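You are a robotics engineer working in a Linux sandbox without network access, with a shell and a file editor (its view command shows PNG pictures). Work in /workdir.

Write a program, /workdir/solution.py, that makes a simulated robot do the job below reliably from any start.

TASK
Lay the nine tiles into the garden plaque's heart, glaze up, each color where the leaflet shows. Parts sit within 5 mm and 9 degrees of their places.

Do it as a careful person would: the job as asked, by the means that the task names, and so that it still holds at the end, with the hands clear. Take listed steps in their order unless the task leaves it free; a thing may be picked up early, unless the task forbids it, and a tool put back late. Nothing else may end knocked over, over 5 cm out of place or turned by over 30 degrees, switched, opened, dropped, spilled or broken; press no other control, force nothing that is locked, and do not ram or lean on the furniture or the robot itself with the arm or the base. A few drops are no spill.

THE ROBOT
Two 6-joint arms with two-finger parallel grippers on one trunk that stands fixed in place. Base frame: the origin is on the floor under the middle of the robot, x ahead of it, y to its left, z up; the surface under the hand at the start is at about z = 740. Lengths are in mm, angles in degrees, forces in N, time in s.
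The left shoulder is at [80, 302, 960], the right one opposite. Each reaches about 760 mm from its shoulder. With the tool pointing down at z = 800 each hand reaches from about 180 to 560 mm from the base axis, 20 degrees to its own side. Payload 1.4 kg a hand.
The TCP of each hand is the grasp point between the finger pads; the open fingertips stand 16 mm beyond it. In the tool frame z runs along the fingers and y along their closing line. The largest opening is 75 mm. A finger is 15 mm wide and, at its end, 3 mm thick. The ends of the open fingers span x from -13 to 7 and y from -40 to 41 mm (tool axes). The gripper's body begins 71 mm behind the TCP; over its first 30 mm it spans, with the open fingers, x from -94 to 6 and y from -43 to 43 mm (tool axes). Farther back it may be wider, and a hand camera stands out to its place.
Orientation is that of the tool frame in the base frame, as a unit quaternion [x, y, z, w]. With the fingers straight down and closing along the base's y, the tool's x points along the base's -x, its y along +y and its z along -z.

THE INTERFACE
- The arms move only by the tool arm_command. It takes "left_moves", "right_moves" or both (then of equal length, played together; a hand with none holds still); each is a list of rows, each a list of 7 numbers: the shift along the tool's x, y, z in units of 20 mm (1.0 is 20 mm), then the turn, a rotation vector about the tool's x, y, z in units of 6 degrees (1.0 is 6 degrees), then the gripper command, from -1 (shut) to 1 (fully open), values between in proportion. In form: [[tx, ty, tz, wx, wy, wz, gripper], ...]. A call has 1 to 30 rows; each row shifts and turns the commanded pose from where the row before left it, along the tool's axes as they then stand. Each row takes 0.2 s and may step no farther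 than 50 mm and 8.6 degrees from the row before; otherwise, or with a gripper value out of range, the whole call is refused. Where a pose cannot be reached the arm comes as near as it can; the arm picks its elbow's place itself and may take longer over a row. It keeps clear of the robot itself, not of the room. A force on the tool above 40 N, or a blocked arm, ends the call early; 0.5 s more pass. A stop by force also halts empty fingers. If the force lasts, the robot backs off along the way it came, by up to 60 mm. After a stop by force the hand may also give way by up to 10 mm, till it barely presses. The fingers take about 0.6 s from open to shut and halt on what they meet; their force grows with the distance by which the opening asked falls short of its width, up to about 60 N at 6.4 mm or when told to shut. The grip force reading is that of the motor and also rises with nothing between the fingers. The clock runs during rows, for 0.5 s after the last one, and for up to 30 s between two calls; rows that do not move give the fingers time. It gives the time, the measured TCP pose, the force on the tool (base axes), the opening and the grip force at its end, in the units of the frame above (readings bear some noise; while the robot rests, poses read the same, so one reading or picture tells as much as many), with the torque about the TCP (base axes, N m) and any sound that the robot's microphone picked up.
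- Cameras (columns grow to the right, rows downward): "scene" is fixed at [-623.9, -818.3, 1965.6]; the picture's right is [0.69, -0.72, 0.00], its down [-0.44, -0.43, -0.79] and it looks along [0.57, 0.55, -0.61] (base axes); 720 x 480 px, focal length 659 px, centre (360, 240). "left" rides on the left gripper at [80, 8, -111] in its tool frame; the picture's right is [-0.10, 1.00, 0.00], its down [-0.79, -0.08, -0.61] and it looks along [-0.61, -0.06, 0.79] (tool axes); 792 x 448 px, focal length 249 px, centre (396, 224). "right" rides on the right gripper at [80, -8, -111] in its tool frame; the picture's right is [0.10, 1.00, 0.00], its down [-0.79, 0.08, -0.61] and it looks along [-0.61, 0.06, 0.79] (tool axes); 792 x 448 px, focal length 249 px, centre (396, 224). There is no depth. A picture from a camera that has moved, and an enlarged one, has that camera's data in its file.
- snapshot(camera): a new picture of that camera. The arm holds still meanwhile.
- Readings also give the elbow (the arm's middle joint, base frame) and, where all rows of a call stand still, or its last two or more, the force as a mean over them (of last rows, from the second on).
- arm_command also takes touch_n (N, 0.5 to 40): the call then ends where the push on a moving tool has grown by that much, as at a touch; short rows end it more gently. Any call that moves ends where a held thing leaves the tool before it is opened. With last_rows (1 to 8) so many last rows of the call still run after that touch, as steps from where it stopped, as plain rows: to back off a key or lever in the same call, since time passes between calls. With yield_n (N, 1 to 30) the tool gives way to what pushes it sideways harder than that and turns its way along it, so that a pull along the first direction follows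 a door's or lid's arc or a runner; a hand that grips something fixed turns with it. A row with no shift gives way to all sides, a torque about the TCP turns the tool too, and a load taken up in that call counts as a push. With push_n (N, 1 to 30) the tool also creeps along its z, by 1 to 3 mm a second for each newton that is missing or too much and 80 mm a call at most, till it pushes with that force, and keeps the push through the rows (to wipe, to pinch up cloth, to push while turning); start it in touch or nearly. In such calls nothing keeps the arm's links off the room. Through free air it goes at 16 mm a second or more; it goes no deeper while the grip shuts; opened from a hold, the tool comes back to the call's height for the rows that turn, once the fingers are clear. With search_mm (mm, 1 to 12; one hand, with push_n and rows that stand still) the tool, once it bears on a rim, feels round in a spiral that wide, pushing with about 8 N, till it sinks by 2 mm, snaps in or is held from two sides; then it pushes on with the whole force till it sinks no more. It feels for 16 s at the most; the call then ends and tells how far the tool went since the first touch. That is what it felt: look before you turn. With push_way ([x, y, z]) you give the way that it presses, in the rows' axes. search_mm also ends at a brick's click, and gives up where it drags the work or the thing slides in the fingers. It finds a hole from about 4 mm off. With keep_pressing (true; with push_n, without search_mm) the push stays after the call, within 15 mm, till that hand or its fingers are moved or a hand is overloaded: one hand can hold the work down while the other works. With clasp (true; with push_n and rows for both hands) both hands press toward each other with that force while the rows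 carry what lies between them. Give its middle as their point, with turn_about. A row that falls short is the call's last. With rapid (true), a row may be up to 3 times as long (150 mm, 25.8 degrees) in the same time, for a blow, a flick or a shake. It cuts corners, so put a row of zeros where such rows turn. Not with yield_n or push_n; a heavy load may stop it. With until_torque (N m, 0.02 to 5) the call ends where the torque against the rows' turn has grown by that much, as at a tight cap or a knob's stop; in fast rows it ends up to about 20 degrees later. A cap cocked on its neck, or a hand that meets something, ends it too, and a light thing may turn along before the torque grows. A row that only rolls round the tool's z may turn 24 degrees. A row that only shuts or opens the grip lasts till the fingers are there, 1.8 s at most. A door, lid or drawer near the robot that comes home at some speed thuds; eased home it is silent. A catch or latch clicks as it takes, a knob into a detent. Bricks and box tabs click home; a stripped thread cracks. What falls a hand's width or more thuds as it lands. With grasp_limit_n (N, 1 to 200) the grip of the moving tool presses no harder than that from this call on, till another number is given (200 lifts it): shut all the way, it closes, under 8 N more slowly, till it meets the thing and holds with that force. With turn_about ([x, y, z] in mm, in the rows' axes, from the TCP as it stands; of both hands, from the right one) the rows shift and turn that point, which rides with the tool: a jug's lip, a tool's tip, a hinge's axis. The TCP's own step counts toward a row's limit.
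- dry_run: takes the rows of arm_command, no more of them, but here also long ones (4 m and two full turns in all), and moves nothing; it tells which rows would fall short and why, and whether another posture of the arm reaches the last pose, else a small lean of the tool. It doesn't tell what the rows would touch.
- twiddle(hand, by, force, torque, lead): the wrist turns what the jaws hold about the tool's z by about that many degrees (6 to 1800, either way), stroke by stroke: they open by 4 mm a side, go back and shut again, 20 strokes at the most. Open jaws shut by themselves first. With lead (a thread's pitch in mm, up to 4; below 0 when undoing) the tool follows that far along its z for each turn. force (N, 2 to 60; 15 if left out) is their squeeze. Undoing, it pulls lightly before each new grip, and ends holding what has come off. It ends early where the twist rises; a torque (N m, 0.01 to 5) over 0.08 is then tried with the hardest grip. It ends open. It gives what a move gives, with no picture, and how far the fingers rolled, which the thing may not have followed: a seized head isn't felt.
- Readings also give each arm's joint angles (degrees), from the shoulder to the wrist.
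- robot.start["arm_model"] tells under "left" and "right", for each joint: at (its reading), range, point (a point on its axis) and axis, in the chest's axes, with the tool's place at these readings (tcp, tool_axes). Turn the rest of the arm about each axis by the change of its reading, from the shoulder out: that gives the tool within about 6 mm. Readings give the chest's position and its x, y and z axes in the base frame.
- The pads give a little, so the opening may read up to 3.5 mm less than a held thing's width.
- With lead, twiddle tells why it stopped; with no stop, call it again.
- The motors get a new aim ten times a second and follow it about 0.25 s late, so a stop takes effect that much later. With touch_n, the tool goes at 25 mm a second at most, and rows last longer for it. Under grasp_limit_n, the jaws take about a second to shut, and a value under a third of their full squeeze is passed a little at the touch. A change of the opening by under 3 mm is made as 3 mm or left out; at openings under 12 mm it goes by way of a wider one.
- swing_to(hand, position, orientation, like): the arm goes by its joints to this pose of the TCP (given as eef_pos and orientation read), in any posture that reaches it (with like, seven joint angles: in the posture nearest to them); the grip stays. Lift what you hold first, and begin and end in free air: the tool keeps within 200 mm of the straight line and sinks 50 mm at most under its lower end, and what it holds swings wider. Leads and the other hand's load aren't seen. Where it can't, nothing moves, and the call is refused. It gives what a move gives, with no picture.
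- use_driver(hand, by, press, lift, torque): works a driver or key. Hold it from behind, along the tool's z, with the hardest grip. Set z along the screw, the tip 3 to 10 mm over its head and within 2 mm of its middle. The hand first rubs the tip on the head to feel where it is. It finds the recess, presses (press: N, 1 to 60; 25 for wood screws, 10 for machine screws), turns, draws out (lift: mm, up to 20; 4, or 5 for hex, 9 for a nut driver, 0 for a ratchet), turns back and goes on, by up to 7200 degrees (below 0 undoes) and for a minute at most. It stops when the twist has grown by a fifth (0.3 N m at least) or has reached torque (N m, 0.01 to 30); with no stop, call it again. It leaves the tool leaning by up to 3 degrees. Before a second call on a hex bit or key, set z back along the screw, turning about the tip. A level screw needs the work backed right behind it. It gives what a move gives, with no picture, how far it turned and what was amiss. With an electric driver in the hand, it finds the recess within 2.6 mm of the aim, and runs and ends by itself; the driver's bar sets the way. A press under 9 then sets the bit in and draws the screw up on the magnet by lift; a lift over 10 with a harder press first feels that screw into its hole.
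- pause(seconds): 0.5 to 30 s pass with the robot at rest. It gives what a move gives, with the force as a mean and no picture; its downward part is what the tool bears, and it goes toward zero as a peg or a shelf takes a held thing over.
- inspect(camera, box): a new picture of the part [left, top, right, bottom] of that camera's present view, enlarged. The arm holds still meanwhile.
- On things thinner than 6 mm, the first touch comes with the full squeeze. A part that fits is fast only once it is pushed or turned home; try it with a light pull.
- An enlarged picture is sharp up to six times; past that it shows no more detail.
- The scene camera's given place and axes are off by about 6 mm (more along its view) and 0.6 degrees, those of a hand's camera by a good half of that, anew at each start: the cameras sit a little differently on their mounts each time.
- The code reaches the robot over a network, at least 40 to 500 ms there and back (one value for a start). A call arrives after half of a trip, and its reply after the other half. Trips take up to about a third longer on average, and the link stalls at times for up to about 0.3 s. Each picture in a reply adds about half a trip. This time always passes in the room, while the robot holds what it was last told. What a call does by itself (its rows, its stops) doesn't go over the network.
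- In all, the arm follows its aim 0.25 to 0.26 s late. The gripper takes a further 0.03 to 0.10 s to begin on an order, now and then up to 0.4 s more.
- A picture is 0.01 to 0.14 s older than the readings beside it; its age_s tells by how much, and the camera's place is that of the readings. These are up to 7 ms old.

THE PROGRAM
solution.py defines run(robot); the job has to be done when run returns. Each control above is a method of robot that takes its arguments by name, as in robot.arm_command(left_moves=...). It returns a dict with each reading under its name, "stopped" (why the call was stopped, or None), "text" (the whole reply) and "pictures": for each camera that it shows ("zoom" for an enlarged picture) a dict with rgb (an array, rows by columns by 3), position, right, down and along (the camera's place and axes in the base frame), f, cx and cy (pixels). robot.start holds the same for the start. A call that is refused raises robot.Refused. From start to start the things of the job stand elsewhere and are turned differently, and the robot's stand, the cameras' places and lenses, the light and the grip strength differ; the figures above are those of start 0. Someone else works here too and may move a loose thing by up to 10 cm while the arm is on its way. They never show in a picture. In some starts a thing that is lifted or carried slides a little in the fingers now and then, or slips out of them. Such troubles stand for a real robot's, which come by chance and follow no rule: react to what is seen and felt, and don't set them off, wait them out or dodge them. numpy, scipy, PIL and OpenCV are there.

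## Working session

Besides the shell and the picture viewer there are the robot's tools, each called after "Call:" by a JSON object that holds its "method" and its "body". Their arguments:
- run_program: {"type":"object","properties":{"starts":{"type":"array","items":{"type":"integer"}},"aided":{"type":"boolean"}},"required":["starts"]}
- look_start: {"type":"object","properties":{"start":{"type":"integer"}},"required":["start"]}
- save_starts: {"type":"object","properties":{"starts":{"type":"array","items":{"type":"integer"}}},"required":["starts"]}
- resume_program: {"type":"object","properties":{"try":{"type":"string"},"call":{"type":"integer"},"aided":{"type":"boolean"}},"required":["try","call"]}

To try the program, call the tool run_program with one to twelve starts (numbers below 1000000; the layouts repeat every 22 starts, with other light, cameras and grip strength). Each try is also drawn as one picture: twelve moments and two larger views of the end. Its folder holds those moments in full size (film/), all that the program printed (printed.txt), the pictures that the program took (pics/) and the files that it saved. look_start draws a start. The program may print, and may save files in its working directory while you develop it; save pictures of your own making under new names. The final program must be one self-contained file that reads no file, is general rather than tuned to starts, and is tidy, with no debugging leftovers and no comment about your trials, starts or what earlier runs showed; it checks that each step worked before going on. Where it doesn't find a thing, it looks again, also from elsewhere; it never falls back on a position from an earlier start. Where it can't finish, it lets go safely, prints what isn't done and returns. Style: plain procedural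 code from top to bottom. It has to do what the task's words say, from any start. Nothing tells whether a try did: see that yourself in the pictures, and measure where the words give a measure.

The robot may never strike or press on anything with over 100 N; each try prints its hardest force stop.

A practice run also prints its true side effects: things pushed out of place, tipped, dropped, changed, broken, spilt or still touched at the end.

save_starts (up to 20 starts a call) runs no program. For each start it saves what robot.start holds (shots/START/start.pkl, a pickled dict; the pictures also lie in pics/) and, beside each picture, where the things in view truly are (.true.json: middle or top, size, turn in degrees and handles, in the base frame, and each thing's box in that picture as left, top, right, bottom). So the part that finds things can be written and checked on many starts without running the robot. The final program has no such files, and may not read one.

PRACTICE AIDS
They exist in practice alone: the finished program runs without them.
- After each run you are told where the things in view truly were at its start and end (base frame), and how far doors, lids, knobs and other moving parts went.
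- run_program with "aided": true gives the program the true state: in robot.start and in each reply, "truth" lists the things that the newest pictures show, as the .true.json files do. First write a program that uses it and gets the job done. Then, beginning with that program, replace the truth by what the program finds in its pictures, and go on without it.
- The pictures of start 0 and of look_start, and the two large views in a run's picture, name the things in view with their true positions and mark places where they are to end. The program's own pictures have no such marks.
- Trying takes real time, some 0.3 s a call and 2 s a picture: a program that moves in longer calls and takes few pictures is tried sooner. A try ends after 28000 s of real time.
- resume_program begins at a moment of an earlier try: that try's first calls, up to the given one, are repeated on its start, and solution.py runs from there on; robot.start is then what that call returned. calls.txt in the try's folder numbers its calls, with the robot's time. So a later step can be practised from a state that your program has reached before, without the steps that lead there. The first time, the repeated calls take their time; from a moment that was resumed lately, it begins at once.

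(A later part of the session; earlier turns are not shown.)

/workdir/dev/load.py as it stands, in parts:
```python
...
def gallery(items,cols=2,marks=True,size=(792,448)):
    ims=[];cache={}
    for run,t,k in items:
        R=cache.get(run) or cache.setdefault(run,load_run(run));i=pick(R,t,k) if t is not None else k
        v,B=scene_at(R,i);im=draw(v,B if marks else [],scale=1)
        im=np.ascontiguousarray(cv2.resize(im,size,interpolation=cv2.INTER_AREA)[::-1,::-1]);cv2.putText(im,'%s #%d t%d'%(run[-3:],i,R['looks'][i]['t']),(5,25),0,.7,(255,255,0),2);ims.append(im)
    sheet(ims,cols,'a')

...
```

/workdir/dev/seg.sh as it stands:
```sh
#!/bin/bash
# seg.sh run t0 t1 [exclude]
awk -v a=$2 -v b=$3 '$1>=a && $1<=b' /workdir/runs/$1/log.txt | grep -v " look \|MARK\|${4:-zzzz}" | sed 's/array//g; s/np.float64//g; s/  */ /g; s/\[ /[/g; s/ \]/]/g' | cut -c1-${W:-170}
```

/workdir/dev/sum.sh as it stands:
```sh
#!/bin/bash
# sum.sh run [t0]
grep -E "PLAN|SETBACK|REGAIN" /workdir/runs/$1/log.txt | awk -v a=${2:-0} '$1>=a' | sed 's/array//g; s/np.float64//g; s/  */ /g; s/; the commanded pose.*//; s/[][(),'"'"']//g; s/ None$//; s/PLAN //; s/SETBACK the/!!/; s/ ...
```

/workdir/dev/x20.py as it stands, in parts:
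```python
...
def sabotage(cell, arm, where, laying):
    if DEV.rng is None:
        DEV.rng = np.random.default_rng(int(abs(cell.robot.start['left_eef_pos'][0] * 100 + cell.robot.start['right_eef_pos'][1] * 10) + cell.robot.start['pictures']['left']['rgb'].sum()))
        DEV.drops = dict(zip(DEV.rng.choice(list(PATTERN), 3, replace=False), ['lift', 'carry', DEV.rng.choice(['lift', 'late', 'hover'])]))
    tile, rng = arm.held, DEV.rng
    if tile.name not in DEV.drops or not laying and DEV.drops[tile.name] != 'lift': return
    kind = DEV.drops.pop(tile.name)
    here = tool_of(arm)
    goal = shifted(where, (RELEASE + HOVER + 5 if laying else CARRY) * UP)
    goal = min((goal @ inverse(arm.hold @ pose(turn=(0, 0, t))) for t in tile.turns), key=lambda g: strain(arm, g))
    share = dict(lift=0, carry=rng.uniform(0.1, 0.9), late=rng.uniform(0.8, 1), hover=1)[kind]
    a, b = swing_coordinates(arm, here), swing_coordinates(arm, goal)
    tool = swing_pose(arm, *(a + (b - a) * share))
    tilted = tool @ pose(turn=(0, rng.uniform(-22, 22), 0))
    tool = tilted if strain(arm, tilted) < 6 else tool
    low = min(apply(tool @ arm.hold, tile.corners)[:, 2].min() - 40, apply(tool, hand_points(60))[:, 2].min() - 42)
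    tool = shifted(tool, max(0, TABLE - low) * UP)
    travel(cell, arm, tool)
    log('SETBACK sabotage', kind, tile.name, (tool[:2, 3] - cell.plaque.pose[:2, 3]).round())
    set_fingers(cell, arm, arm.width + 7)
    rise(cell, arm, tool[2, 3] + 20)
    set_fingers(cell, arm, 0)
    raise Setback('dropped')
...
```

Call:
{"method": "run_program", "body": {"starts": [221,222,225,226,228,229,230,232,234,237]}}

```text
start 221: the program ran to its end; ended at 1348 s after 593 calls; force stops 0; side effects: none; picture: runs/041_start221/film.png
truly, at the start (base frame, mm): teal mosaic tile middle [458.0, 222.0, 747.0], turned -165.0 degrees; orange mosaic tile middle [585.0, 304.0, 747.0], turned -124.0 degrees; green mosaic tile middle [552.0, 171.0, 747.0], turned -132.0 degrees; yellow mosaic tile middle [634.0, 167.0, 747.0], turned -161.0 degrees; pink mosaic tile middle [369.0, 264.0, 747.0], turned 166.0 degrees; blue mosaic tile middle [287.0, -51.0, 747.0], turned 82.0 degrees; red mosaic tile middle [603.0, -331.0, 747.0], turned -76.0 degrees; purple mosaic tile middle [388.0, -213.0, 747.0], turned -3.0 degrees; white mosaic tile middle [495.0, -229.0, 747.0], turned -11.0 degrees; green candle jar middle [465.0, -615.0, 771.0], turned -90.0 degrees; purple candle jar middle [515.0, -530.0, 771.0], turned -90.0 degrees; blue candle jar middle [560.0, -615.0, 771.0], turned -90.0 degrees
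truly, at the end (base frame, mm): teal mosaic tile middle [479.0, 20.0, 760.0], turned -45.0 degrees; orange mosaic tile middle [571.0, -38.0, 760.0], turned -45.0 degrees; green mosaic tile middle [495.0, -38.0, 760.0], turned -44.0 degrees; yellow mosaic tile middle [540.0, -71.0, 760.0], turned -45.0 degrees; pink mosaic tile middle [571.0, 39.0, 760.0], turned -47.0 degrees; blue mosaic tile middle [478.0, -19.0, 760.0], turned -45.0 degrees; red mosaic tile middle [534.0, 76.0, 760.0], turned -45.0 degrees; purple mosaic tile middle [529.0, -69.0, 760.0], turned -44.0 degrees; white mosaic tile middle [535.0, 0.0, 760.0], turned 45.0 degrees; green candle jar middle [465.0, -615.0, 771.0], turned -90.0 degrees; purple candle jar middle [515.0, -530.0, 771.0], turned -90.0 degrees; blue candle jar middle [560.0, -615.0, 771.0], turned -90.0 degrees; wick bar middle [575.0, -700.0, 748.0], turned 2.0 degrees; wick bar middle [580.0, -748.0, 748.0], turned -1.0 degrees; wick bar middle [575.0, -796.0, 748.0], turned 1.0 degrees
Setback: dropped.
Setback: dropped.
Setback: dropped.
Setback: the purple tile is not where it was seen.
All nine tiles lie in their places.

start 222: the program ran to its end; ended at 1387 s after 637 calls; force stops 0; side effects: none; picture: runs/041_start222/film.png
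truly, at the start (base frame, mm): teal mosaic tile middle [530.0, 76.0, 747.0], turned -105.0 degrees; orange mosaic tile middle [329.0, 172.0, 747.0], turned 168.0 degrees; green mosaic tile middle [646.0, 65.0, 747.0], turned -9.0 degrees; yellow mosaic tile middle [581.0, 252.0, 747.0], turned -36.0 degrees; pink mosaic tile middle [492.0, 181.0, 747.0], turned 70.0 degrees; blue mosaic tile middle [280.0, -222.0, 747.0], turned 119.0 degrees; red mosaic tile middle [405.0, -327.0, 747.0], turned 36.0 degrees; purple mosaic tile middle [248.0, -359.0, 747.0], turned 67.0 degrees; white mosaic tile middle [545.0, -294.0, 747.0], turned 23.0 degrees; garden plaque middle [515.0, -100.0, 749.0], turned -90.0 degrees
truly, at the end (base frame, mm): teal mosaic tile middle [480.0, -80.0, 760.0], turned -45.0 degrees; orange mosaic tile middle [572.0, -139.0, 760.0], turned -45.0 degrees; green mosaic tile middle [497.0, -138.0, 760.0], turned -45.0 degrees; yellow mosaic tile middle [539.0, -171.0, 760.0], turned -45.0 degrees; pink mosaic tile middle [573.0, -61.0, 760.0], turned -45.0 degrees; blue mosaic tile middle [478.0, -118.0, 760.0], turned 134.0 degrees; red mosaic tile middle [535.0, -25.0, 760.0], turned -45.0 degrees; purple mosaic tile middle [527.0, -169.0, 760.0], turned -45.0 degrees; white mosaic tile middle [535.0, -100.0, 760.0], turned 135.0 degrees; purple candle jar middle [515.0, -630.0, 771.0], turned -90.0 degrees; green candle jar middle [465.0, -715.0, 771.0], turned -90.0 degrees; blue candle jar middle [560.0, -715.0, 771.0], turned -90.0 degrees
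Setback: dropped.
Setback: dropped.
Setback: dropped.
All nine tiles lie in their places.

start 225: the program ran to its end; ended at 1035 s after 556 calls; force stops 0; side effects: none; picture: runs/041_start225/film.png
truly, at the start (base frame, mm): teal mosaic tile middle [619.0, 323.0, 747.0], turned 44.0 degrees; orange mosaic tile middle [499.0, 406.0, 747.0], turned 145.0 degrees; green mosaic tile middle [341.0, 250.0, 747.0], turned -69.0 degrees; yellow mosaic tile middle [344.0, 174.0, 747.0], turned -13.0 degrees; pink mosaic tile middle [360.0, 504.0, 747.0], turned 157.0 degrees; blue mosaic tile middle [483.0, -116.0, 747.0], turned -179.0 degrees; red mosaic tile middle [528.0, -310.0, 747.0], turned 84.0 degrees; purple mosaic tile middle [362.0, -114.0, 747.0], turned 169.0 degrees; white mosaic tile middle [637.0, -167.0, 747.0], turned -44.0 degrees; green candle jar middle [465.0, -565.0, 771.0], turned -90.0 degrees; purple candle jar middle [515.0, -480.0, 771.0], turned -90.0 degrees; garden plaque middle [515.0, 50.0, 749.0], turned -90.0 degrees; blue candle jar middle [560.0, -565.0, 771.0], turned -90.0 degrees; wick bar middle [575.0, -650.0, 748.0], turned 2.0 degrees; wick bar middle [580.0, -698.0, 748.0], turned -1.0 degrees
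truly, at the end (base frame, mm): teal mosaic tile middle [479.0, 70.0, 760.0], turned -45.0 degrees; orange mosaic tile middle [572.0, 14.0, 760.0], turned -46.0 degrees; green mosaic tile middle [496.0, 12.0, 760.0], turned -44.0 degrees; yellow mosaic tile middle [543.0, -21.0, 760.0], turned -45.0 degrees; pink mosaic tile middle [573.0, 89.0, 760.0], turned -44.0 degrees; blue mosaic tile middle [477.0, 32.0, 760.0], turned 134.0 degrees; red mosaic tile middle [534.0, 127.0, 760.0], turned -45.0 degrees; purple mosaic tile middle [532.0, -20.0, 760.0], turned -45.0 degrees; white mosaic tile middle [534.0, 51.0, 760.0], turned -45.0 degrees; green candle jar middle [465.0, -565.0, 771.0], turned -90.0 degrees; purple candle jar middle [515.0, -480.0, 771.0], turned -90.0 degrees; blue candle jar middle [560.0, -565.0, 771.0], turned -90.0 degrees; wick bar middle [575.0, -650.0, 748.0], turned 2.0 degrees; wick bar middle [580.0, -698.0, 748.0], turned -1.0 degrees; wick bar middle [575.0, -746.0, 748.0], turned 1.0 degrees
Setback: right arm: out of reach.
Setback: dropped.
Setback: dropped.
All nine tiles lie in their places.

start 226: the program ran to its end; ended at 1251 s after 627 calls; force stops 0; side effects: none; picture: runs/041_start226/film.png
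truly, at the start (base frame, mm): teal mosaic tile middle [337.0, 279.0, 747.0], turned -78.0 degrees; orange mosaic tile middle [640.0, 537.0, 747.0], turned 39.0 degrees; green mosaic tile middle [569.0, 353.0, 747.0], turned 96.0 degrees; yellow mosaic tile middle [700.0, 442.0, 747.0], turned -159.0 degrees; pink mosaic tile middle [446.0, 554.0, 747.0], turned 50.0 degrees; blue mosaic tile middle [554.0, -79.0, 747.0], turned -173.0 degrees; red mosaic tile middle [305.0, -201.0, 747.0], turned 88.0 degrees; purple mosaic tile middle [441.0, -223.0, 747.0], turned -133.0 degrees; white mosaic tile middle [590.0, -162.0, 747.0], turned 148.0 degrees; garden plaque middle [515.0, 100.0, 749.0], turned -90.0 degrees
truly, at the end (base frame, mm): teal mosaic tile middle [480.0, 121.0, 760.0], turned -45.0 degrees; orange mosaic tile middle [572.0, 62.0, 760.0], turned -45.0 degrees; green mosaic tile middle [497.0, 62.0, 760.0], turned -45.0 degrees; yellow mosaic tile middle [541.0, 31.0, 760.0], turned -45.0 degrees; pink mosaic tile middle [572.0, 137.0, 760.0], turned -46.0 degrees; blue mosaic tile middle [478.0, 81.0, 760.0], turned 135.0 degrees; red mosaic tile middle [536.0, 176.0, 760.0], turned -45.0 degrees; purple mosaic tile middle [530.0, 29.0, 760.0], turned -45.0 degrees; white mosaic tile middle [533.0, 99.0, 760.0], turned -135.0 degrees; green candle jar middle [465.0, -515.0, 771.0], turned -90.0 degrees; purple candle jar middle [515.0, -430.0, 771.0], turned -90.0 degrees; blue candle jar middle [560.0, -515.0, 771.0], turned -90.0 degrees; wick bar middle [575.0, -600.0, 748.0], turned 2.0 degrees; wick bar middle [580.0, -648.0, 748.0], turned -1.0 degrees; wick bar middle [575.0, -696.0, 748.0], turned 1.0 degrees; wick bar middle [580.0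, -744.0, 748.0], turned -2.0 degrees
Setback: the blue tile is not where it was seen.
Setback: right arm: stopped in row 12 (right hand): the held thing left the tool.
Setback: dropped.
Setback: dropped.
Setback: dropped.
All nine tiles lie in their places.

start 228: the program ran to its end; ended at 2332 s after 992 calls; force stops 0; side effects: none; picture: runs/041_start228/film.png
truly, at the start (base frame, mm): teal mosaic tile middle [312.0, 127.0, 747.0], turned 68.0 degrees; orange mosaic tile middle [405.0, 398.0, 747.0], turned -58.0 degrees; green mosaic tile middle [546.0, 240.0, 747.0], turned -54.0 degrees; yellow mosaic tile middle [558.0, 341.0, 747.0], turned 176.0 degrees; pink mosaic tile middle [456.0, 262.0, 747.0], turned 15.0 degrees; blue mosaic tile middle [482.0, -174.0, 747.0], turned -83.0 degrees; red mosaic tile middle [302.0, -179.0, 747.0], turned -149.0 degrees; purple mosaic tile middle [473.0, -322.0, 747.0], turned -53.0 degrees; white mosaic tile middle [620.0, -173.0, 747.0], turned 140.0 degrees; garden plaque middle [515.0, 50.0, 749.0], turned -90.0 degrees
truly, at the end (base frame, mm): teal mosaic tile middle [479.0, 69.0, 760.0], turned -45.0 degrees; orange mosaic tile middle [573.0, 12.0, 760.0], turned -44.0 degrees; green mosaic tile middle [497.0, 11.0, 760.0], turned -44.0 degrees; yellow mosaic tile middle [193.0, -92.0, 747.0], turned -45.0 degrees; pink mosaic tile middle [573.0, 91.0, 760.0], turned -43.0 degrees; blue mosaic tile middle [479.0, 30.0, 760.0], turned -46.0 degrees; red mosaic tile middle [533.0, 126.0, 760.0], turned -45.0 degrees; purple mosaic tile middle [527.0, -21.0, 760.0], turned -45.0 degrees; white mosaic tile middle [534.0, 50.0, 760.0], turned 135.0 degrees; green candle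 jar middle [465.0, -565.0, 771.0], turned -90.0 degrees; purple candle jar middle [515.0, -480.0, 771.0], turned -90.0 degrees; blue candle jar middle [560.0, -565.0, 771.0], turned -90.0 degrees; wick bar middle [575.0, -650.0, 748.0], turned 2.0 degrees; wick bar middle [580.0, -698.0, 748.0], turned -1.0 degrees; wick bar middle [575.0, -746.0, 748.0], turned 1.0 degrees
Setback: dropped.
Setback: dropped.
Setback: dropped.
Setback: the fingers did not close on the yellow tile.
Setback: the fingers did not close on the yellow tile.
Setback: the fingers did not close on the yellow tile.
Setback: the yellow tile is not where it was seen.
Setback: the fingers did not close on the yellow tile.
Setback: the fingers did not close on the yellow tile.
Setback: the fingers did not close on the yellow tile.
Setback: the fingers did not close on the yellow tile.
Setback: the fingers did not close on the yellow tile.
Setback: left arm: out of reach.
Setback: the fingers did not close on the yellow tile.
Setback: the fingers did not close on the yellow tile.
Setback: right arm: out of reach.
Setback: right arm: out of reach.
Setback: right arm: out of reach.
Setback: right arm: out of reach.
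Setback: right arm: out of reach.
Setback: the fingers did not close on the yellow tile.
Setback: left arm: out of reach.
Setback: left arm: out of reach.
Setback: left arm: out of reach.
Setback: the fingers did not close on the yellow tile.
Not done: these tiles are not in their places: yellow.

start 229: the program ran to its end; ended at 1407 s after 687 calls; force stops 0; side effects: none; picture: runs/041_start229/film.png
truly, at the start (base frame, mm): teal mosaic tile middle [286.0, -42.0, 747.0], turned 166.0 degrees; orange mosaic tile middle [395.0, 146.0, 747.0], turned 53.0 degrees; green mosaic tile middle [560.0, 171.0, 747.0], turned -50.0 degrees; yellow mosaic tile middle [609.0, 256.0, 747.0], turned -80.0 degrees; pink mosaic tile middle [467.0, 249.0, 747.0], turned -81.0 degrees; blue mosaic tile middle [382.0, -288.0, 747.0], turned -30.0 degrees; red mosaic tile middle [567.0, -364.0, 747.0], turned -57.0 degrees; purple mosaic tile middle [708.0, -430.0, 747.0], turned -40.0 degrees; white mosaic tile middle [698.0, -328.0, 747.0], turned 177.0 degrees; purple candle jar middle [515.0, -630.0, 771.0], turned -90.0 degrees; green candle jar middle [465.0, -715.0, 771.0], turned -90.0 degrees
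truly, at the end (base frame, mm): teal mosaic tile middle [478.0, -82.0, 760.0], turned -46.0 degrees; orange mosaic tile middle [572.0, -138.0, 760.0], turned -44.0 degrees; green mosaic tile middle [497.0, -140.0, 760.0], turned -46.0 degrees; yellow mosaic tile middle [540.0, -172.0, 760.0], turned -45.0 degrees; pink mosaic tile middle [572.0, -61.0, 760.0], turned -45.0 degrees; blue mosaic tile middle [480.0, -121.0, 760.0], turned -46.0 degrees; red mosaic tile middle [534.0, -26.0, 760.0], turned -45.0 degrees; purple mosaic tile middle [530.0, -172.0, 760.0], turned -46.0 degrees; white mosaic tile middle [535.0, -100.0, 760.0], turned -136.0 degrees; purple candle jar middle [515.0, -630.0, 771.0], turned -90.0 degrees; green candle jar middle [465.0, -715.0, 771.0], turned -90.0 degrees; blue candle jar middle [560.0, -715.0, 771.0], turned -90.0 degrees; wick bar middle [575.0, -800.0, 748.0], turned 2.0 degrees
Setback: the green tile is not where it was seen.
Setback: dropped.
Setback: dropped.
Setback: the pink tile is not where it was seen.
Setback: dropped.
All nine tiles lie in their places.

start 230: the program ran to its end; ended at 1162 s after 567 calls; force stops 0; side effects: none; picture: runs/041_start230/film.png
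truly, at the start (base frame, mm): teal mosaic tile middle [390.0, 77.0, 747.0], turned -95.0 degrees; orange mosaic tile middle [421.0, 197.0, 747.0], turned 173.0 degrees; green mosaic tile middle [622.0, 102.0, 747.0], turned -87.0 degrees; yellow mosaic tile middle [352.0, -148.0, 747.0], turned -140.0 degrees; pink mosaic tile middle [457.0, 276.0, 747.0], turned -25.0 degrees; blue mosaic tile middle [503.0, -373.0, 747.0], turned -12.0 degrees; red mosaic tile middle [392.0, -505.0, 747.0], turned 157.0 degrees; purple mosaic tile middle [560.0, -288.0, 747.0], turned -163.0 degrees; white mosaic tile middle [516.0, -525.0, 747.0], turned -34.0 degrees; garden plaque middle [515.0, -100.0, 749.0], turned -90.0 degrees
truly, at the end (base frame, mm): teal mosaic tile middle [478.0, -81.0, 760.0], turned -45.0 degrees; orange mosaic tile middle [572.0, -137.0, 760.0], turned -44.0 degrees; green mosaic tile middle [497.0, -137.0, 760.0], turned -46.0 degrees; yellow mosaic tile middle [539.0, -171.0, 760.0], turned -42.0 degrees; pink mosaic tile middle [573.0, -63.0, 760.0], turned -47.0 degrees; blue mosaic tile middle [477.0, -119.0, 760.0], turned -46.0 degrees; red mosaic tile middle [535.0, -26.0, 760.0], turned -46.0 degrees; purple mosaic tile middle [526.0, -170.0, 760.0], turned -46.0 degrees; white mosaic tile middle [534.0, -101.0, 760.0], turned 46.0 degrees; purple candle jar middle [515.0, -630.0, 771.0], turned -90.0 degrees; green candle jar middle [465.0, -715.0, 771.0], turned -90.0 degrees; blue candle jar middle [560.0, -715.0, 771.0], turned -90.0 degrees; wick bar middle [575.0, -800.0, 748.0], turned 2.0 degrees
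Setback: dropped.
Setback: dropped.
Setback: dropped.
All nine tiles lie in their places.

start 232: the program ran to its end; ended at 1197 s after 598 calls; force stops 0; side effects: none; picture: runs/041_start232/film.png
truly, at the start (base frame, mm): teal mosaic tile middle [373.0, 183.0, 747.0], turned -91.0 degrees; orange mosaic tile middle [415.0, 297.0, 747.0], turned 142.0 degrees; green mosaic tile middle [650.0, 214.0, 747.0], turned 179.0 degrees; yellow mosaic tile middle [363.0, 492.0, 747.0], turned -155.0 degrees; pink mosaic tile middle [514.0, 411.0, 747.0], turned 79.0 degrees; blue mosaic tile middle [318.0, -154.0, 747.0], turned -61.0 degrees; red mosaic tile middle [553.0, -344.0, 747.0], turned 126.0 degrees; purple mosaic tile middle [651.0, -246.0, 747.0], turned -137.0 degrees; white mosaic tile middle [558.0, -213.0, 747.0], turned -6.0 degrees; green candle jar middle [465.0, -615.0, 771.0], turned -90.0 degrees; purple candle jar middle [515.0, -530.0, 771.0], turned -90.0 degrees; garden plaque middle [515.0, 0.0, 749.0], turned -90.0 degrees; blue candle jar middle [560.0, -615.0, 771.0], turned -90.0 degrees; wick bar middle [575.0, -700.0, 748.0], turned 2.0 degrees
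truly, at the end (base frame, mm): teal mosaic tile middle [480.0, 20.0, 760.0], turned -44.0 degrees; orange mosaic tile middle [572.0, -37.0, 760.0], turned -45.0 degrees; green mosaic tile middle [499.0, -39.0, 760.0], turned -46.0 degrees; yellow mosaic tile middle [543.0, -71.0, 760.0], turned -45.0 degrees; pink mosaic tile middle [572.0, 38.0, 760.0], turned -45.0 degrees; blue mosaic tile middle [479.0, -19.0, 760.0], turned -45.0 degrees; red mosaic tile middle [534.0, 76.0, 760.0], turned -44.0 degrees; purple mosaic tile middle [530.0, -70.0, 760.0], turned -45.0 degrees; white mosaic tile middle [534.0, 0.0, 760.0], turned 45.0 degrees; green candle jar middle [465.0, -615.0, 771.0], turned -90.0 degrees; purple candle jar middle [515.0, -530.0, 771.0], turned -90.0 degrees; blue candle jar middle [560.0, -615.0, 771.0], turned -90.0 degrees; wick bar middle [575.0, -700.0, 748.0], turned 2.0 degrees; wick bar middle [580.0, -748.0, 748.0], turned -1.0 degrees
Setback: dropped.
Setback: dropped.
Setback: dropped.
All nine tiles lie in their places.

start 234: the program ran to its end; ended at 1045 s after 536 calls; force stops 0; side effects: none; picture: runs/041_start234/film.png
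truly, at the start (base frame, mm): teal mosaic tile middle [318.0, 93.0, 747.0], turned -68.0 degrees; orange mosaic tile middle [401.0, 196.0, 747.0], turned 122.0 degrees; green mosaic tile middle [626.0, 168.0, 747.0], turned -117.0 degrees; yellow mosaic tile middle [514.0, 279.0, 747.0], turned 173.0 degrees; pink mosaic tile middle [449.0, 357.0, 747.0], turned 107.0 degrees; blue mosaic tile middle [514.0, -210.0, 747.0], turned 66.0 degrees; red mosaic tile middle [358.0, -264.0, 747.0], turned -59.0 degrees; purple mosaic tile middle [520.0, -366.0, 747.0], turned 179.0 degrees; white mosaic tile middle [661.0, -321.0, 747.0], turned -85.0 degrees; green candle jar middle [465.0, -615.0, 771.0], turned -90.0 degrees; purple candle jar middle [515.0, -530.0, 771.0], turned -90.0 degrees; garden plaque middle [515.0, 0.0, 749.0], turned -90.0 degrees; blue candle jar middle [560.0, -615.0, 771.0], turned -90.0 degrees
truly, at the end (base frame, mm): teal mosaic tile middle [480.0, 20.0, 760.0], turned -45.0 degrees; orange mosaic tile middle [573.0, -38.0, 760.0], turned -44.0 degrees; green mosaic tile middle [496.0, -38.0, 760.0], turned -44.0 degrees; yellow mosaic tile middle [540.0, -71.0, 760.0], turned -45.0 degrees; pink mosaic tile middle [571.0, 36.0, 760.0], turned -46.0 degrees; blue mosaic tile middle [479.0, -19.0, 760.0], turned 134.0 degrees; red mosaic tile middle [535.0, 76.0, 760.0], turned -45.0 degrees; purple mosaic tile middle [529.0, -71.0, 760.0], turned -45.0 degrees; white mosaic tile middle [535.0, -1.0, 760.0], turned -46.0 degrees; green candle jar middle [465.0, -615.0, 771.0], turned -90.0 degrees; purple candle jar middle [515.0, -530.0, 771.0], turned -90.0 degrees; blue candle jar middle [560.0, -615.0, 771.0], turned -90.0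 degrees; wick bar middle [575.0, -700.0, 748.0], turned 2.0 degrees; wick bar middle [580.0, -748.0, 748.0], turned -1.0 degrees; wick bar middle [575.0, -796.0, 748.0], turned 1.0 degrees
Setback: dropped.
Setback: dropped.
Setback: dropped.
All nine tiles lie in their places.

start 237: the program ran to its end; ended at 1821 s after 779 calls; force stops 0; side effects: none; picture: runs/041_start237/film.png
truly, at the start (base frame, mm): teal mosaic tile middle [563.0, 151.0, 747.0], turned 37.0 degrees; orange mosaic tile middle [403.0, 151.0, 747.0], turned 44.0 degrees; green mosaic tile middle [721.0, 204.0, 747.0], turned -102.0 degrees; yellow mosaic tile middle [443.0, 241.0, 747.0], turned -91.0 degrees; pink mosaic tile middle [724.0, 319.0, 747.0], turned 101.0 degrees; blue mosaic tile middle [374.0, -276.0, 747.0], turned -71.0 degrees; red mosaic tile middle [530.0, -335.0, 747.0], turned 61.0 degrees; purple mosaic tile middle [573.0, -227.0, 747.0], turned -146.0 degrees; white mosaic tile middle [353.0, -390.0, 747.0], turned 59.0 degrees; garden plaque middle [515.0, -50.0, 749.0], turned -90.0 degrees
truly, at the end (base frame, mm): teal mosaic tile middle [480.0, -30.0, 760.0], turned -45.0 degrees; orange mosaic tile middle [572.0, -88.0, 760.0], turned -44.0 degrees; green mosaic tile middle [495.0, -89.0, 760.0], turned -44.0 degrees; yellow mosaic tile middle [539.0, -121.0, 760.0], turned -45.0 degrees; pink mosaic tile middle [572.0, -12.0, 760.0], turned -45.0 degrees; blue mosaic tile middle [478.0, -68.0, 760.0], turned -45.0 degrees; red mosaic tile middle [537.0, 27.0, 760.0], turned -45.0 degrees; purple mosaic tile middle [528.0, -120.0, 760.0], turned -46.0 degrees; white mosaic tile middle [535.0, -51.0, 760.0], turned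 136.0 degrees; purple candle jar middle [515.0, -580.0, 771.0], turned -90.0 degrees; green candle jar middle [465.0, -665.0, 771.0], turned -90.0 degrees; blue candle jar middle [560.0, -665.0, 771.0], turned -90.0 degrees; wick bar middle [575.0, -750.0, 748.0], turned 2.0 degrees
Setback: dropped.
Setback: the teal tile is not where it was seen.
Setback: dropped.
Setback: the fingers did not come to rest at the pink tile.
Setback: dropped.
All nine tiles lie in their places.
```

```bash
cd /workdir; for s in 228 237 225; do echo "== $s"; W=75 dev/sum.sh 041_start$s; done; grep -h -E "sabotage" runs/041_start*/log.txt | sed 's/SETBACK sabotage//; s/  */ /g' | paste -sd'|'
```

```text
== 228
 219.7 green left 45 21 direct None| 281.8 blue right 225 27 direct None| 349.4 teal left 270 0 direct None| 391.8 SETBACK sabotage lift teal -215. 68.| 398.5 SETBACK dropped| 408.9 teal left 270 0 direct None| 469.2 white right 0 37 direct None| 547.2 red left 45 21 direct None| 637.2 pink left 322.5 32 direct None| 671.4 SETBACK sabotage hover pink 44. 48.| 677.7 SETBACK dropped| 690.2 pink None push left 5.7 0 -7. -5. z 766.2 lean 27| 739.2 pink None push left 6 0 -6. -4. z 764.1 lean 27| 790.5 purple right 90 27 direct None| 857.5 yellow left 180 8 350. -25. 45 None| 913.1 yellow left 0 32 direct None| 949.7 SETBACK sabotage carry yellow -83. -98.| 955.8 SETBACK dropped| 968.3 yellow right 180 50 359. -41. 135 None|1018.6 !! fingers did not close on the yellow tile|1028.5 yellow right 247.5 50 367. -32. 49 None|1060.9 !! fingers did not close on the yellow tile|1069 yellow left 247.5 50 361. -10. 124 None|1117.8 !! fingers did not close on the yellow tile|1128.1 yellow left 262.5 0 rough 325. 150. 30 None|1153.4 !! yellow is not where it was seen|1162.8 orange left 135 0 325.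 125. -75 None|1211.7 orange left 330 37 direct None|1304.3 yellow left 262.5 0 325. 150. 30 None|1378 yellow right 247.5 50 367. -32. 49 None|1426 !! fingers did not close on the yellow tile|1450.6 yellow left 67.5 50 288. 36. 169 None|1485.5 !! fingers did not close on the yellow tile|1495.3 yellow right 247.5 50 367. -32. 49 None|1543.5 !! fingers did not close on the yellow tile|1568.4 yellow right 180 50 359. -41. 135 None|1616.7 !! fingers did not close on the yellow tile|1642.3 yellow right 247.5 50 367. -32. 49 None|1690.2 !! fingers did not close on the yellow tile|1745.5 yellow left 67.5 0 300. -100. -45 None|1787.2 SETBACK left arm: out of reach|1827 yellow left 67.5 50 288. 36. 169 None|1877.5 !! fingers did not close on the yellow tile|1886.3 yellow left 135 50 296. 32. 140 None|1918.5 !! fingers did not close on the yellow tile|1945.7 yellow right 247.5 0 350. -25. -150 None|1964.5 SETBACK right arm: out of reach|1970.6 yellow right 247.5 0 350. -25. -150 None|1977.7 SETBACK right arm: out of reach|1983.6 yellow right 247.5 0 350. -25. -150 None|1991 SETBACK right arm: out of reach|2002.7 yellow right 240 15 350. -175. -165 None|2039.8 SETBACK right arm: out of reach|2045.6 yellow right 240 15 350. -175. -165 None|2052.1 SETBACK right arm: out of reach|2057.7 yellow right 180 42 350. -25. 150 None|2085.1 !! fingers did not close on the yellow tile|2095.6 yellow left 52.5 0 325. 150. 90 None|2126.3 SETBACK left arm: out of reach|2129.2 yellow left 52.5 0 325. 150. 90 None|2134.7 SETBACK left arm: out of reach|2139.4 yellow left 52.5 0 325. 150. 90 None|2145.1 SETBACK left arm: out of reach|2147.9 yellow left 135 42 325. 150. 180 None|2178.2 !! fingers did not close on the yellow tile|2205.3 yellow None push left 19.8 0 -18. 3. z 746 lean 27
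== 237
 237.3 green left 52.5 53 rough 275. -175. -120 None pull d 651| 310 green left 45 42 direct None| 380.1 blue right 225 8 direct None| 422.7 SETBACK sabotage lift blue -138. -229.| 429.3 SETBACK dropped| 441.2 blue right 45 8 direct None| 501.1 teal left 270 15 325. 25. 0 None| 553.2 teal right 90 15 direct None| 581.8 !! teal is not where it was seen| 594.3 teal right 90 15 direct None| 652.2 white right 90 21 direct None| 713.9 red right 225 0 350. -175. -135 None| 764.1 red left 45 27 direct None| 822.5 SETBACK sabotage late red 5. 48.| 829.4 SETBACK dropped| 841.1 red None push left 4.3 75 23. -10. z 778.1 lean 37| 903.9 pink left 270 53 rough 300. -75. 0 None pull d 664| 956.8 pink left 292.5 46 350. -175. -45 None pull d 597|1014.8 pink left 315 46 direct None|1052.5 !! fingers did not come to rest at the pink tile|1059.2 pink left 300 27 300. 225. -45 None|1104.4 pink right 127.5 42 direct None|1207 purple right 135 15 direct None|1247.3 SETBACK sabotage carry purple 26. -115.|1253.8 SETBACK dropped|1265.6 purple right 135 50 301. -56. 5 None|1340.6 purple right 135 8 direct None|1428.4 yellow left 0 0 325. 25. -45 None|1487.7 yellow right 0 21 direct None|1607.9 orange left 315 0 350. 225. -75 None|1675 orange right 127.5 32 direct None
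== 225
 148.6 green left 45 21 direct None| 238.2 blue right 45 27 direct None| 302.3 teal left 270 21 direct None| 359.2 white right 270 37 direct None| 398.8 SETBACK sabotage lift white 120. -217.| 400.6 SETBACK right arm: out of reach| 422.9 white right 0 37 direct None| 476.9 red right 225 8 325. 0. 165 None| 513 red left 45 15 direct None| 593.5 pink left 322.5 32 direct None| 625.4 SETBACK sabotage carry pink -29. 331.| 631.4 SETBACK dropped| 641.1 pink left 322.5 32 direct None| 705.8 purple right 135 32 direct None| 781.3 yellow right 67.5 27 direct None| 805.6 SETBACK sabotage lift yellow -181. 126.| 811.4 SETBACK dropped| 835.9 yellow right 67.5 27 direct None| 922.9 orange left 315 42 direct None
 315.6 late blue [-78. -17.]| 524.3 lift white [ -28. -236.]| 634.4 carry red [ 68. -65.]| 334.5 lift green [ 54. 240.]| 686.6 carry white [ 40. -153.]| 807.5 hover red [12. 66.]| 398.8 lift white [ 120. -217.]| 625.4 carry pink [-29. 331.]| 805.6 lift yellow [-181. 126.]| 586.4 late teal [-27. 32.]| 804.8 carry red [-34. -40.]|1145.9 lift orange [112. 429.]| 391.8 lift teal [-215. 68.]| 671.4 hover pink [44. 48.]| 949.7 carry yellow [-83. -98.]| 479.9 hover blue [-35. -19.]| 730.5 lift red [ 43. -278.]|1133.2 carry yellow [-24. 19.]| 277.9 hover green [-16. -57.]| 408.9 lift teal [-121. 173.]| 865.2 carry yellow [-57. -50.]| 558.6 lift red [ 50. -337.]| 712.4 lift pink [-30. 397.]|1068.5 carry orange [-143. -84.]| 547.0 carry pink [ 26. 170.]| 646.7 lift purple [ 13. -355.]| 934.6 hover orange [ 47. -48.]| 422.7 lift blue [-138. -229.]| 822.5 late red [ 5. 48.]|1247.3 carry purple [ 26. -115.]
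```

```bash
cd /workdir; W=190 dev/seg.sh 041_start228 955 1165 "entry\|gap\|plaque\| rest yell" | head -70; grep TEXT runs/041_start228/log.txt | cut -c1-330 | head -12;  grep TEXT runs/041_start225/log.txt | cut -c1-330; cd dev; python3 - <<'E'
exec(open('load.py').read())
gallery([('041_start228',968.3,0),('041_start228',1010,0),('041_start228',1028.5,0),('041_start228',1056,0),('041_start228',1113,0),('041_start228',1128.1,0)],cols=2,size=(700,396))
E
```

```text
 955.8 SETBACK dropped
 968.3 locate yellow 0.88 [8.52 -7.04 0. -0. -0. -39.9] cam [0.26 -0.39 -1.48] place up 1.0
 968.3 locate yellow 0.99 [-19.47 0.3 0. -132.98 121.32 -0.] cam [0.12 -0.29 0.48] place up -1.0
 968.3 PLAN yellow ('right', (180.0), 50, '', (([359., -41.]), 135)) None None
 998.5 locate yellow 0.91 [-0.44 -2.97 -0. 0. 0. -0.08] cam [-0.11 0.05 0.57] place up -1.0
1001.9 locate yellow 0.94 [3.02 -6.95 0. -0. -0. -0.36] cam [-0.09 -0.29 0.46] place up -1.0
1008.6 down [-0.33 0.09 1.37 0.67 -0.04 -0.01] lead [-0.29 0.75 0.01 0.09 -0.37 0.04]
1010.2 at rest [-0.47 0.4 -0.44 0.57 -0.04 0.11] lead [-0.19 0.07 -0.09 0.17 -0.3 -0.02]
1013.0 closed 0.0 35.7 42.2 [-0.48 -0.48 -1.08 0.34 -0.06 0.1]
1018.6 SETBACK the fingers did not close on the yellow tile
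1028.5 locate yellow 0.94 [10.39 5.43 -0. 162.17 -78.1 -0.] cam [-0.09 -0.08 0.01] place up -1.0
1028.5 PLAN yellow ('right', (247.5), 50, '', (([367., -32.]), 49)) None None
1039.8 locate yellow 0.86 [2.98 0.67 0. 0. 0. 0.99] cam [-0.06 -0.01 -0.08] place up -1.0
1043.4 locate yellow 0.92 [-2.07 -3.23 -0. 0. -0. -2.01] cam [-0.28 -0.6 1.58] place up -1.0
1050.3 down [3.08 2.71 4. 0.38 -3.48 0.11] lead [-0.2 0.64 0.08 -0.6 -0.27 0.09]
1051.9 at rest [-0.3 0.52 -1.2 -0.35 -2.64 0.02] lead [-0.02 0.18 0.1 -0.66 0.04 0.03]
1055.0 closed 0.0 50.4 11.2 [-2.35 -0.94 -2.95 -0.77 -2.07 -0.11]
1060.9 SETBACK the fingers did not close on the yellow tile
1069.0 locate yellow 0.91 [7.96 9.5 0. -141.59 111.13 0.] cam [0.15 0.21 -0.25] place up -1.0
1069.0 PLAN yellow ('left', (247.5), 50, '', (([361., -10.]), 124)) None None
1098.9 locate yellow 0.8 [-1.11 1.21 -0. -0. -0. -0.85] cam [0.54 0.29 -3.01] place up -1.0
1102.4 locate yellow 0.88 [-0.25 -2.96 -0. 0. 0. 0.94] cam [-0.01 0.06 -0.24] place up -1.0
1107.8 down [-0.15 1.82 -1.82 1.34 0.44 0.26] lead [0.08 1.02 -0.04 -0.23 0.48 0.22]
1109.4 at rest [-0.85 0.63 -0.18 1.55 0.6 -0.41] lead [0.15 -0.12 0.08 -0.24 0.49 -0.39]
1112.7 closed 0.0 50.4 42.0 [0.78 4.94 -2.3 1.59 0.86 0.38]
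1117.8 SETBACK the fingers did not close on the yellow tile
1128.1 propped? flat 0.82 tilted 0.98 [0.64 -0.7 -1.43 -1.43 -0.97 -0.69]
1128.1 locate yellow 0.92 [9.97 -11.42 -0. 0. -0. -46.19] cam [0.14 0.1 -0.29] place up 1.0
1128.1 PLAN yellow ('left', (262.5), 0, 'rough', (([325., 150.]), 30)) None None
1147.9 propped? flat 0.67 tilted 0.85 [-7.86 -1.96 -21.12 1.52 -2.44 -0.11]
1147.9 locate yellow 0.85 [-0.79 -2.76 0. -0. 0. -0.11] cam [0.01 -0.09 -0.14] place up 1.0
1153.4 propped? flat 0.68 tilted 0.78 [-0.04 -0.35 0.15 0.19 -9.47 -0.15]
1153.4 locate yellow 0.78 [0.05 0.13 0.15 0.18 -9.47 -0.09] cam [0. -0.02 0.16] place up 1.0
1153.4 SETBACK the yellow tile is not where it was seen
1162.8 PLAN orange ('left', (135.0), 0, '', (([325., 125.]), -75)) None None
1787.2 TEXT None ["left hand out of reach, approached as far as the arm can: row 16 (row 16: the arm would meet the robot's body; short by 3.0 mm and 0.0 degrees)"]
1792.1 TEXT None ["left hand out of reach, approached as far as the arm can: row 3 (row 3: the arm would meet the robot's body; short by 4.0 mm and 0.0 degrees)"]
1795.4 TEXT None ["left hand out of reach, approached as far as the arm can: row 1 (row 1: the arm would meet the robot's body; short by 5.0 mm and 1.0 degrees)"]
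1798.7 TEXT None ["left hand out of reach, approached as far as the arm can: row 1 (row 1: the arm would meet the robot's body; short by 10.0 mm and 1.0 degrees)"]
1964.5 TEXT None ["right hand out of reach, approached as far as the arm can: row 5 (row 5: the arm would meet the robot's body; short by 10.0 mm and 0.0 degrees)"]
1977.7 TEXT None ["right hand out of reach, approached as far as the arm can: row 5 (row 5: the arm would meet the robot's body; short by 13.0 mm and 0.0 degrees)"]
1991.0 TEXT None ["right hand out of reach, approached as far as the arm can: row 5 (row 5: the arm would meet the robot's body; short by 12.0 mm and 0.0 degrees)"]
2039.8 TEXT None ["right hand out of reach, approached as far as the arm can: row 4 (row 4: the arm would meet the robot's body; short by 16.0 mm and 0.0 degrees)"]
2052.1 TEXT None ["right hand out of reach, approached as far as the arm can: row 3 (row 3: the arm would meet the robot's body; short by 5.0 mm and 0.0 degrees)"]
2126.3 TEXT None ["left hand out of reach, approached as far as the arm can: row 2 (row 2: the arm would meet the robot's body; short by 13.0 mm and 0.0 degrees)"]
2134.7 TEXT None ["left hand out of reach, approached as far as the arm can: row 2 (row 2: the arm would meet the robot's body; short by 11.0 mm and 0.0 degrees)"]
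2145.1 TEXT None ["left hand out of reach, approached as far as the arm can: row 3 (row 3: the arm would meet the robot's body; short by 18.0 mm and 0.0 degrees)"]
 400.6 TEXT None ["right hand out of reach, approached as far as the arm can: row 1 (row 1: the arm can't take that pose from this posture; short by 0.0 mm and 3.0 degrees)"]
```

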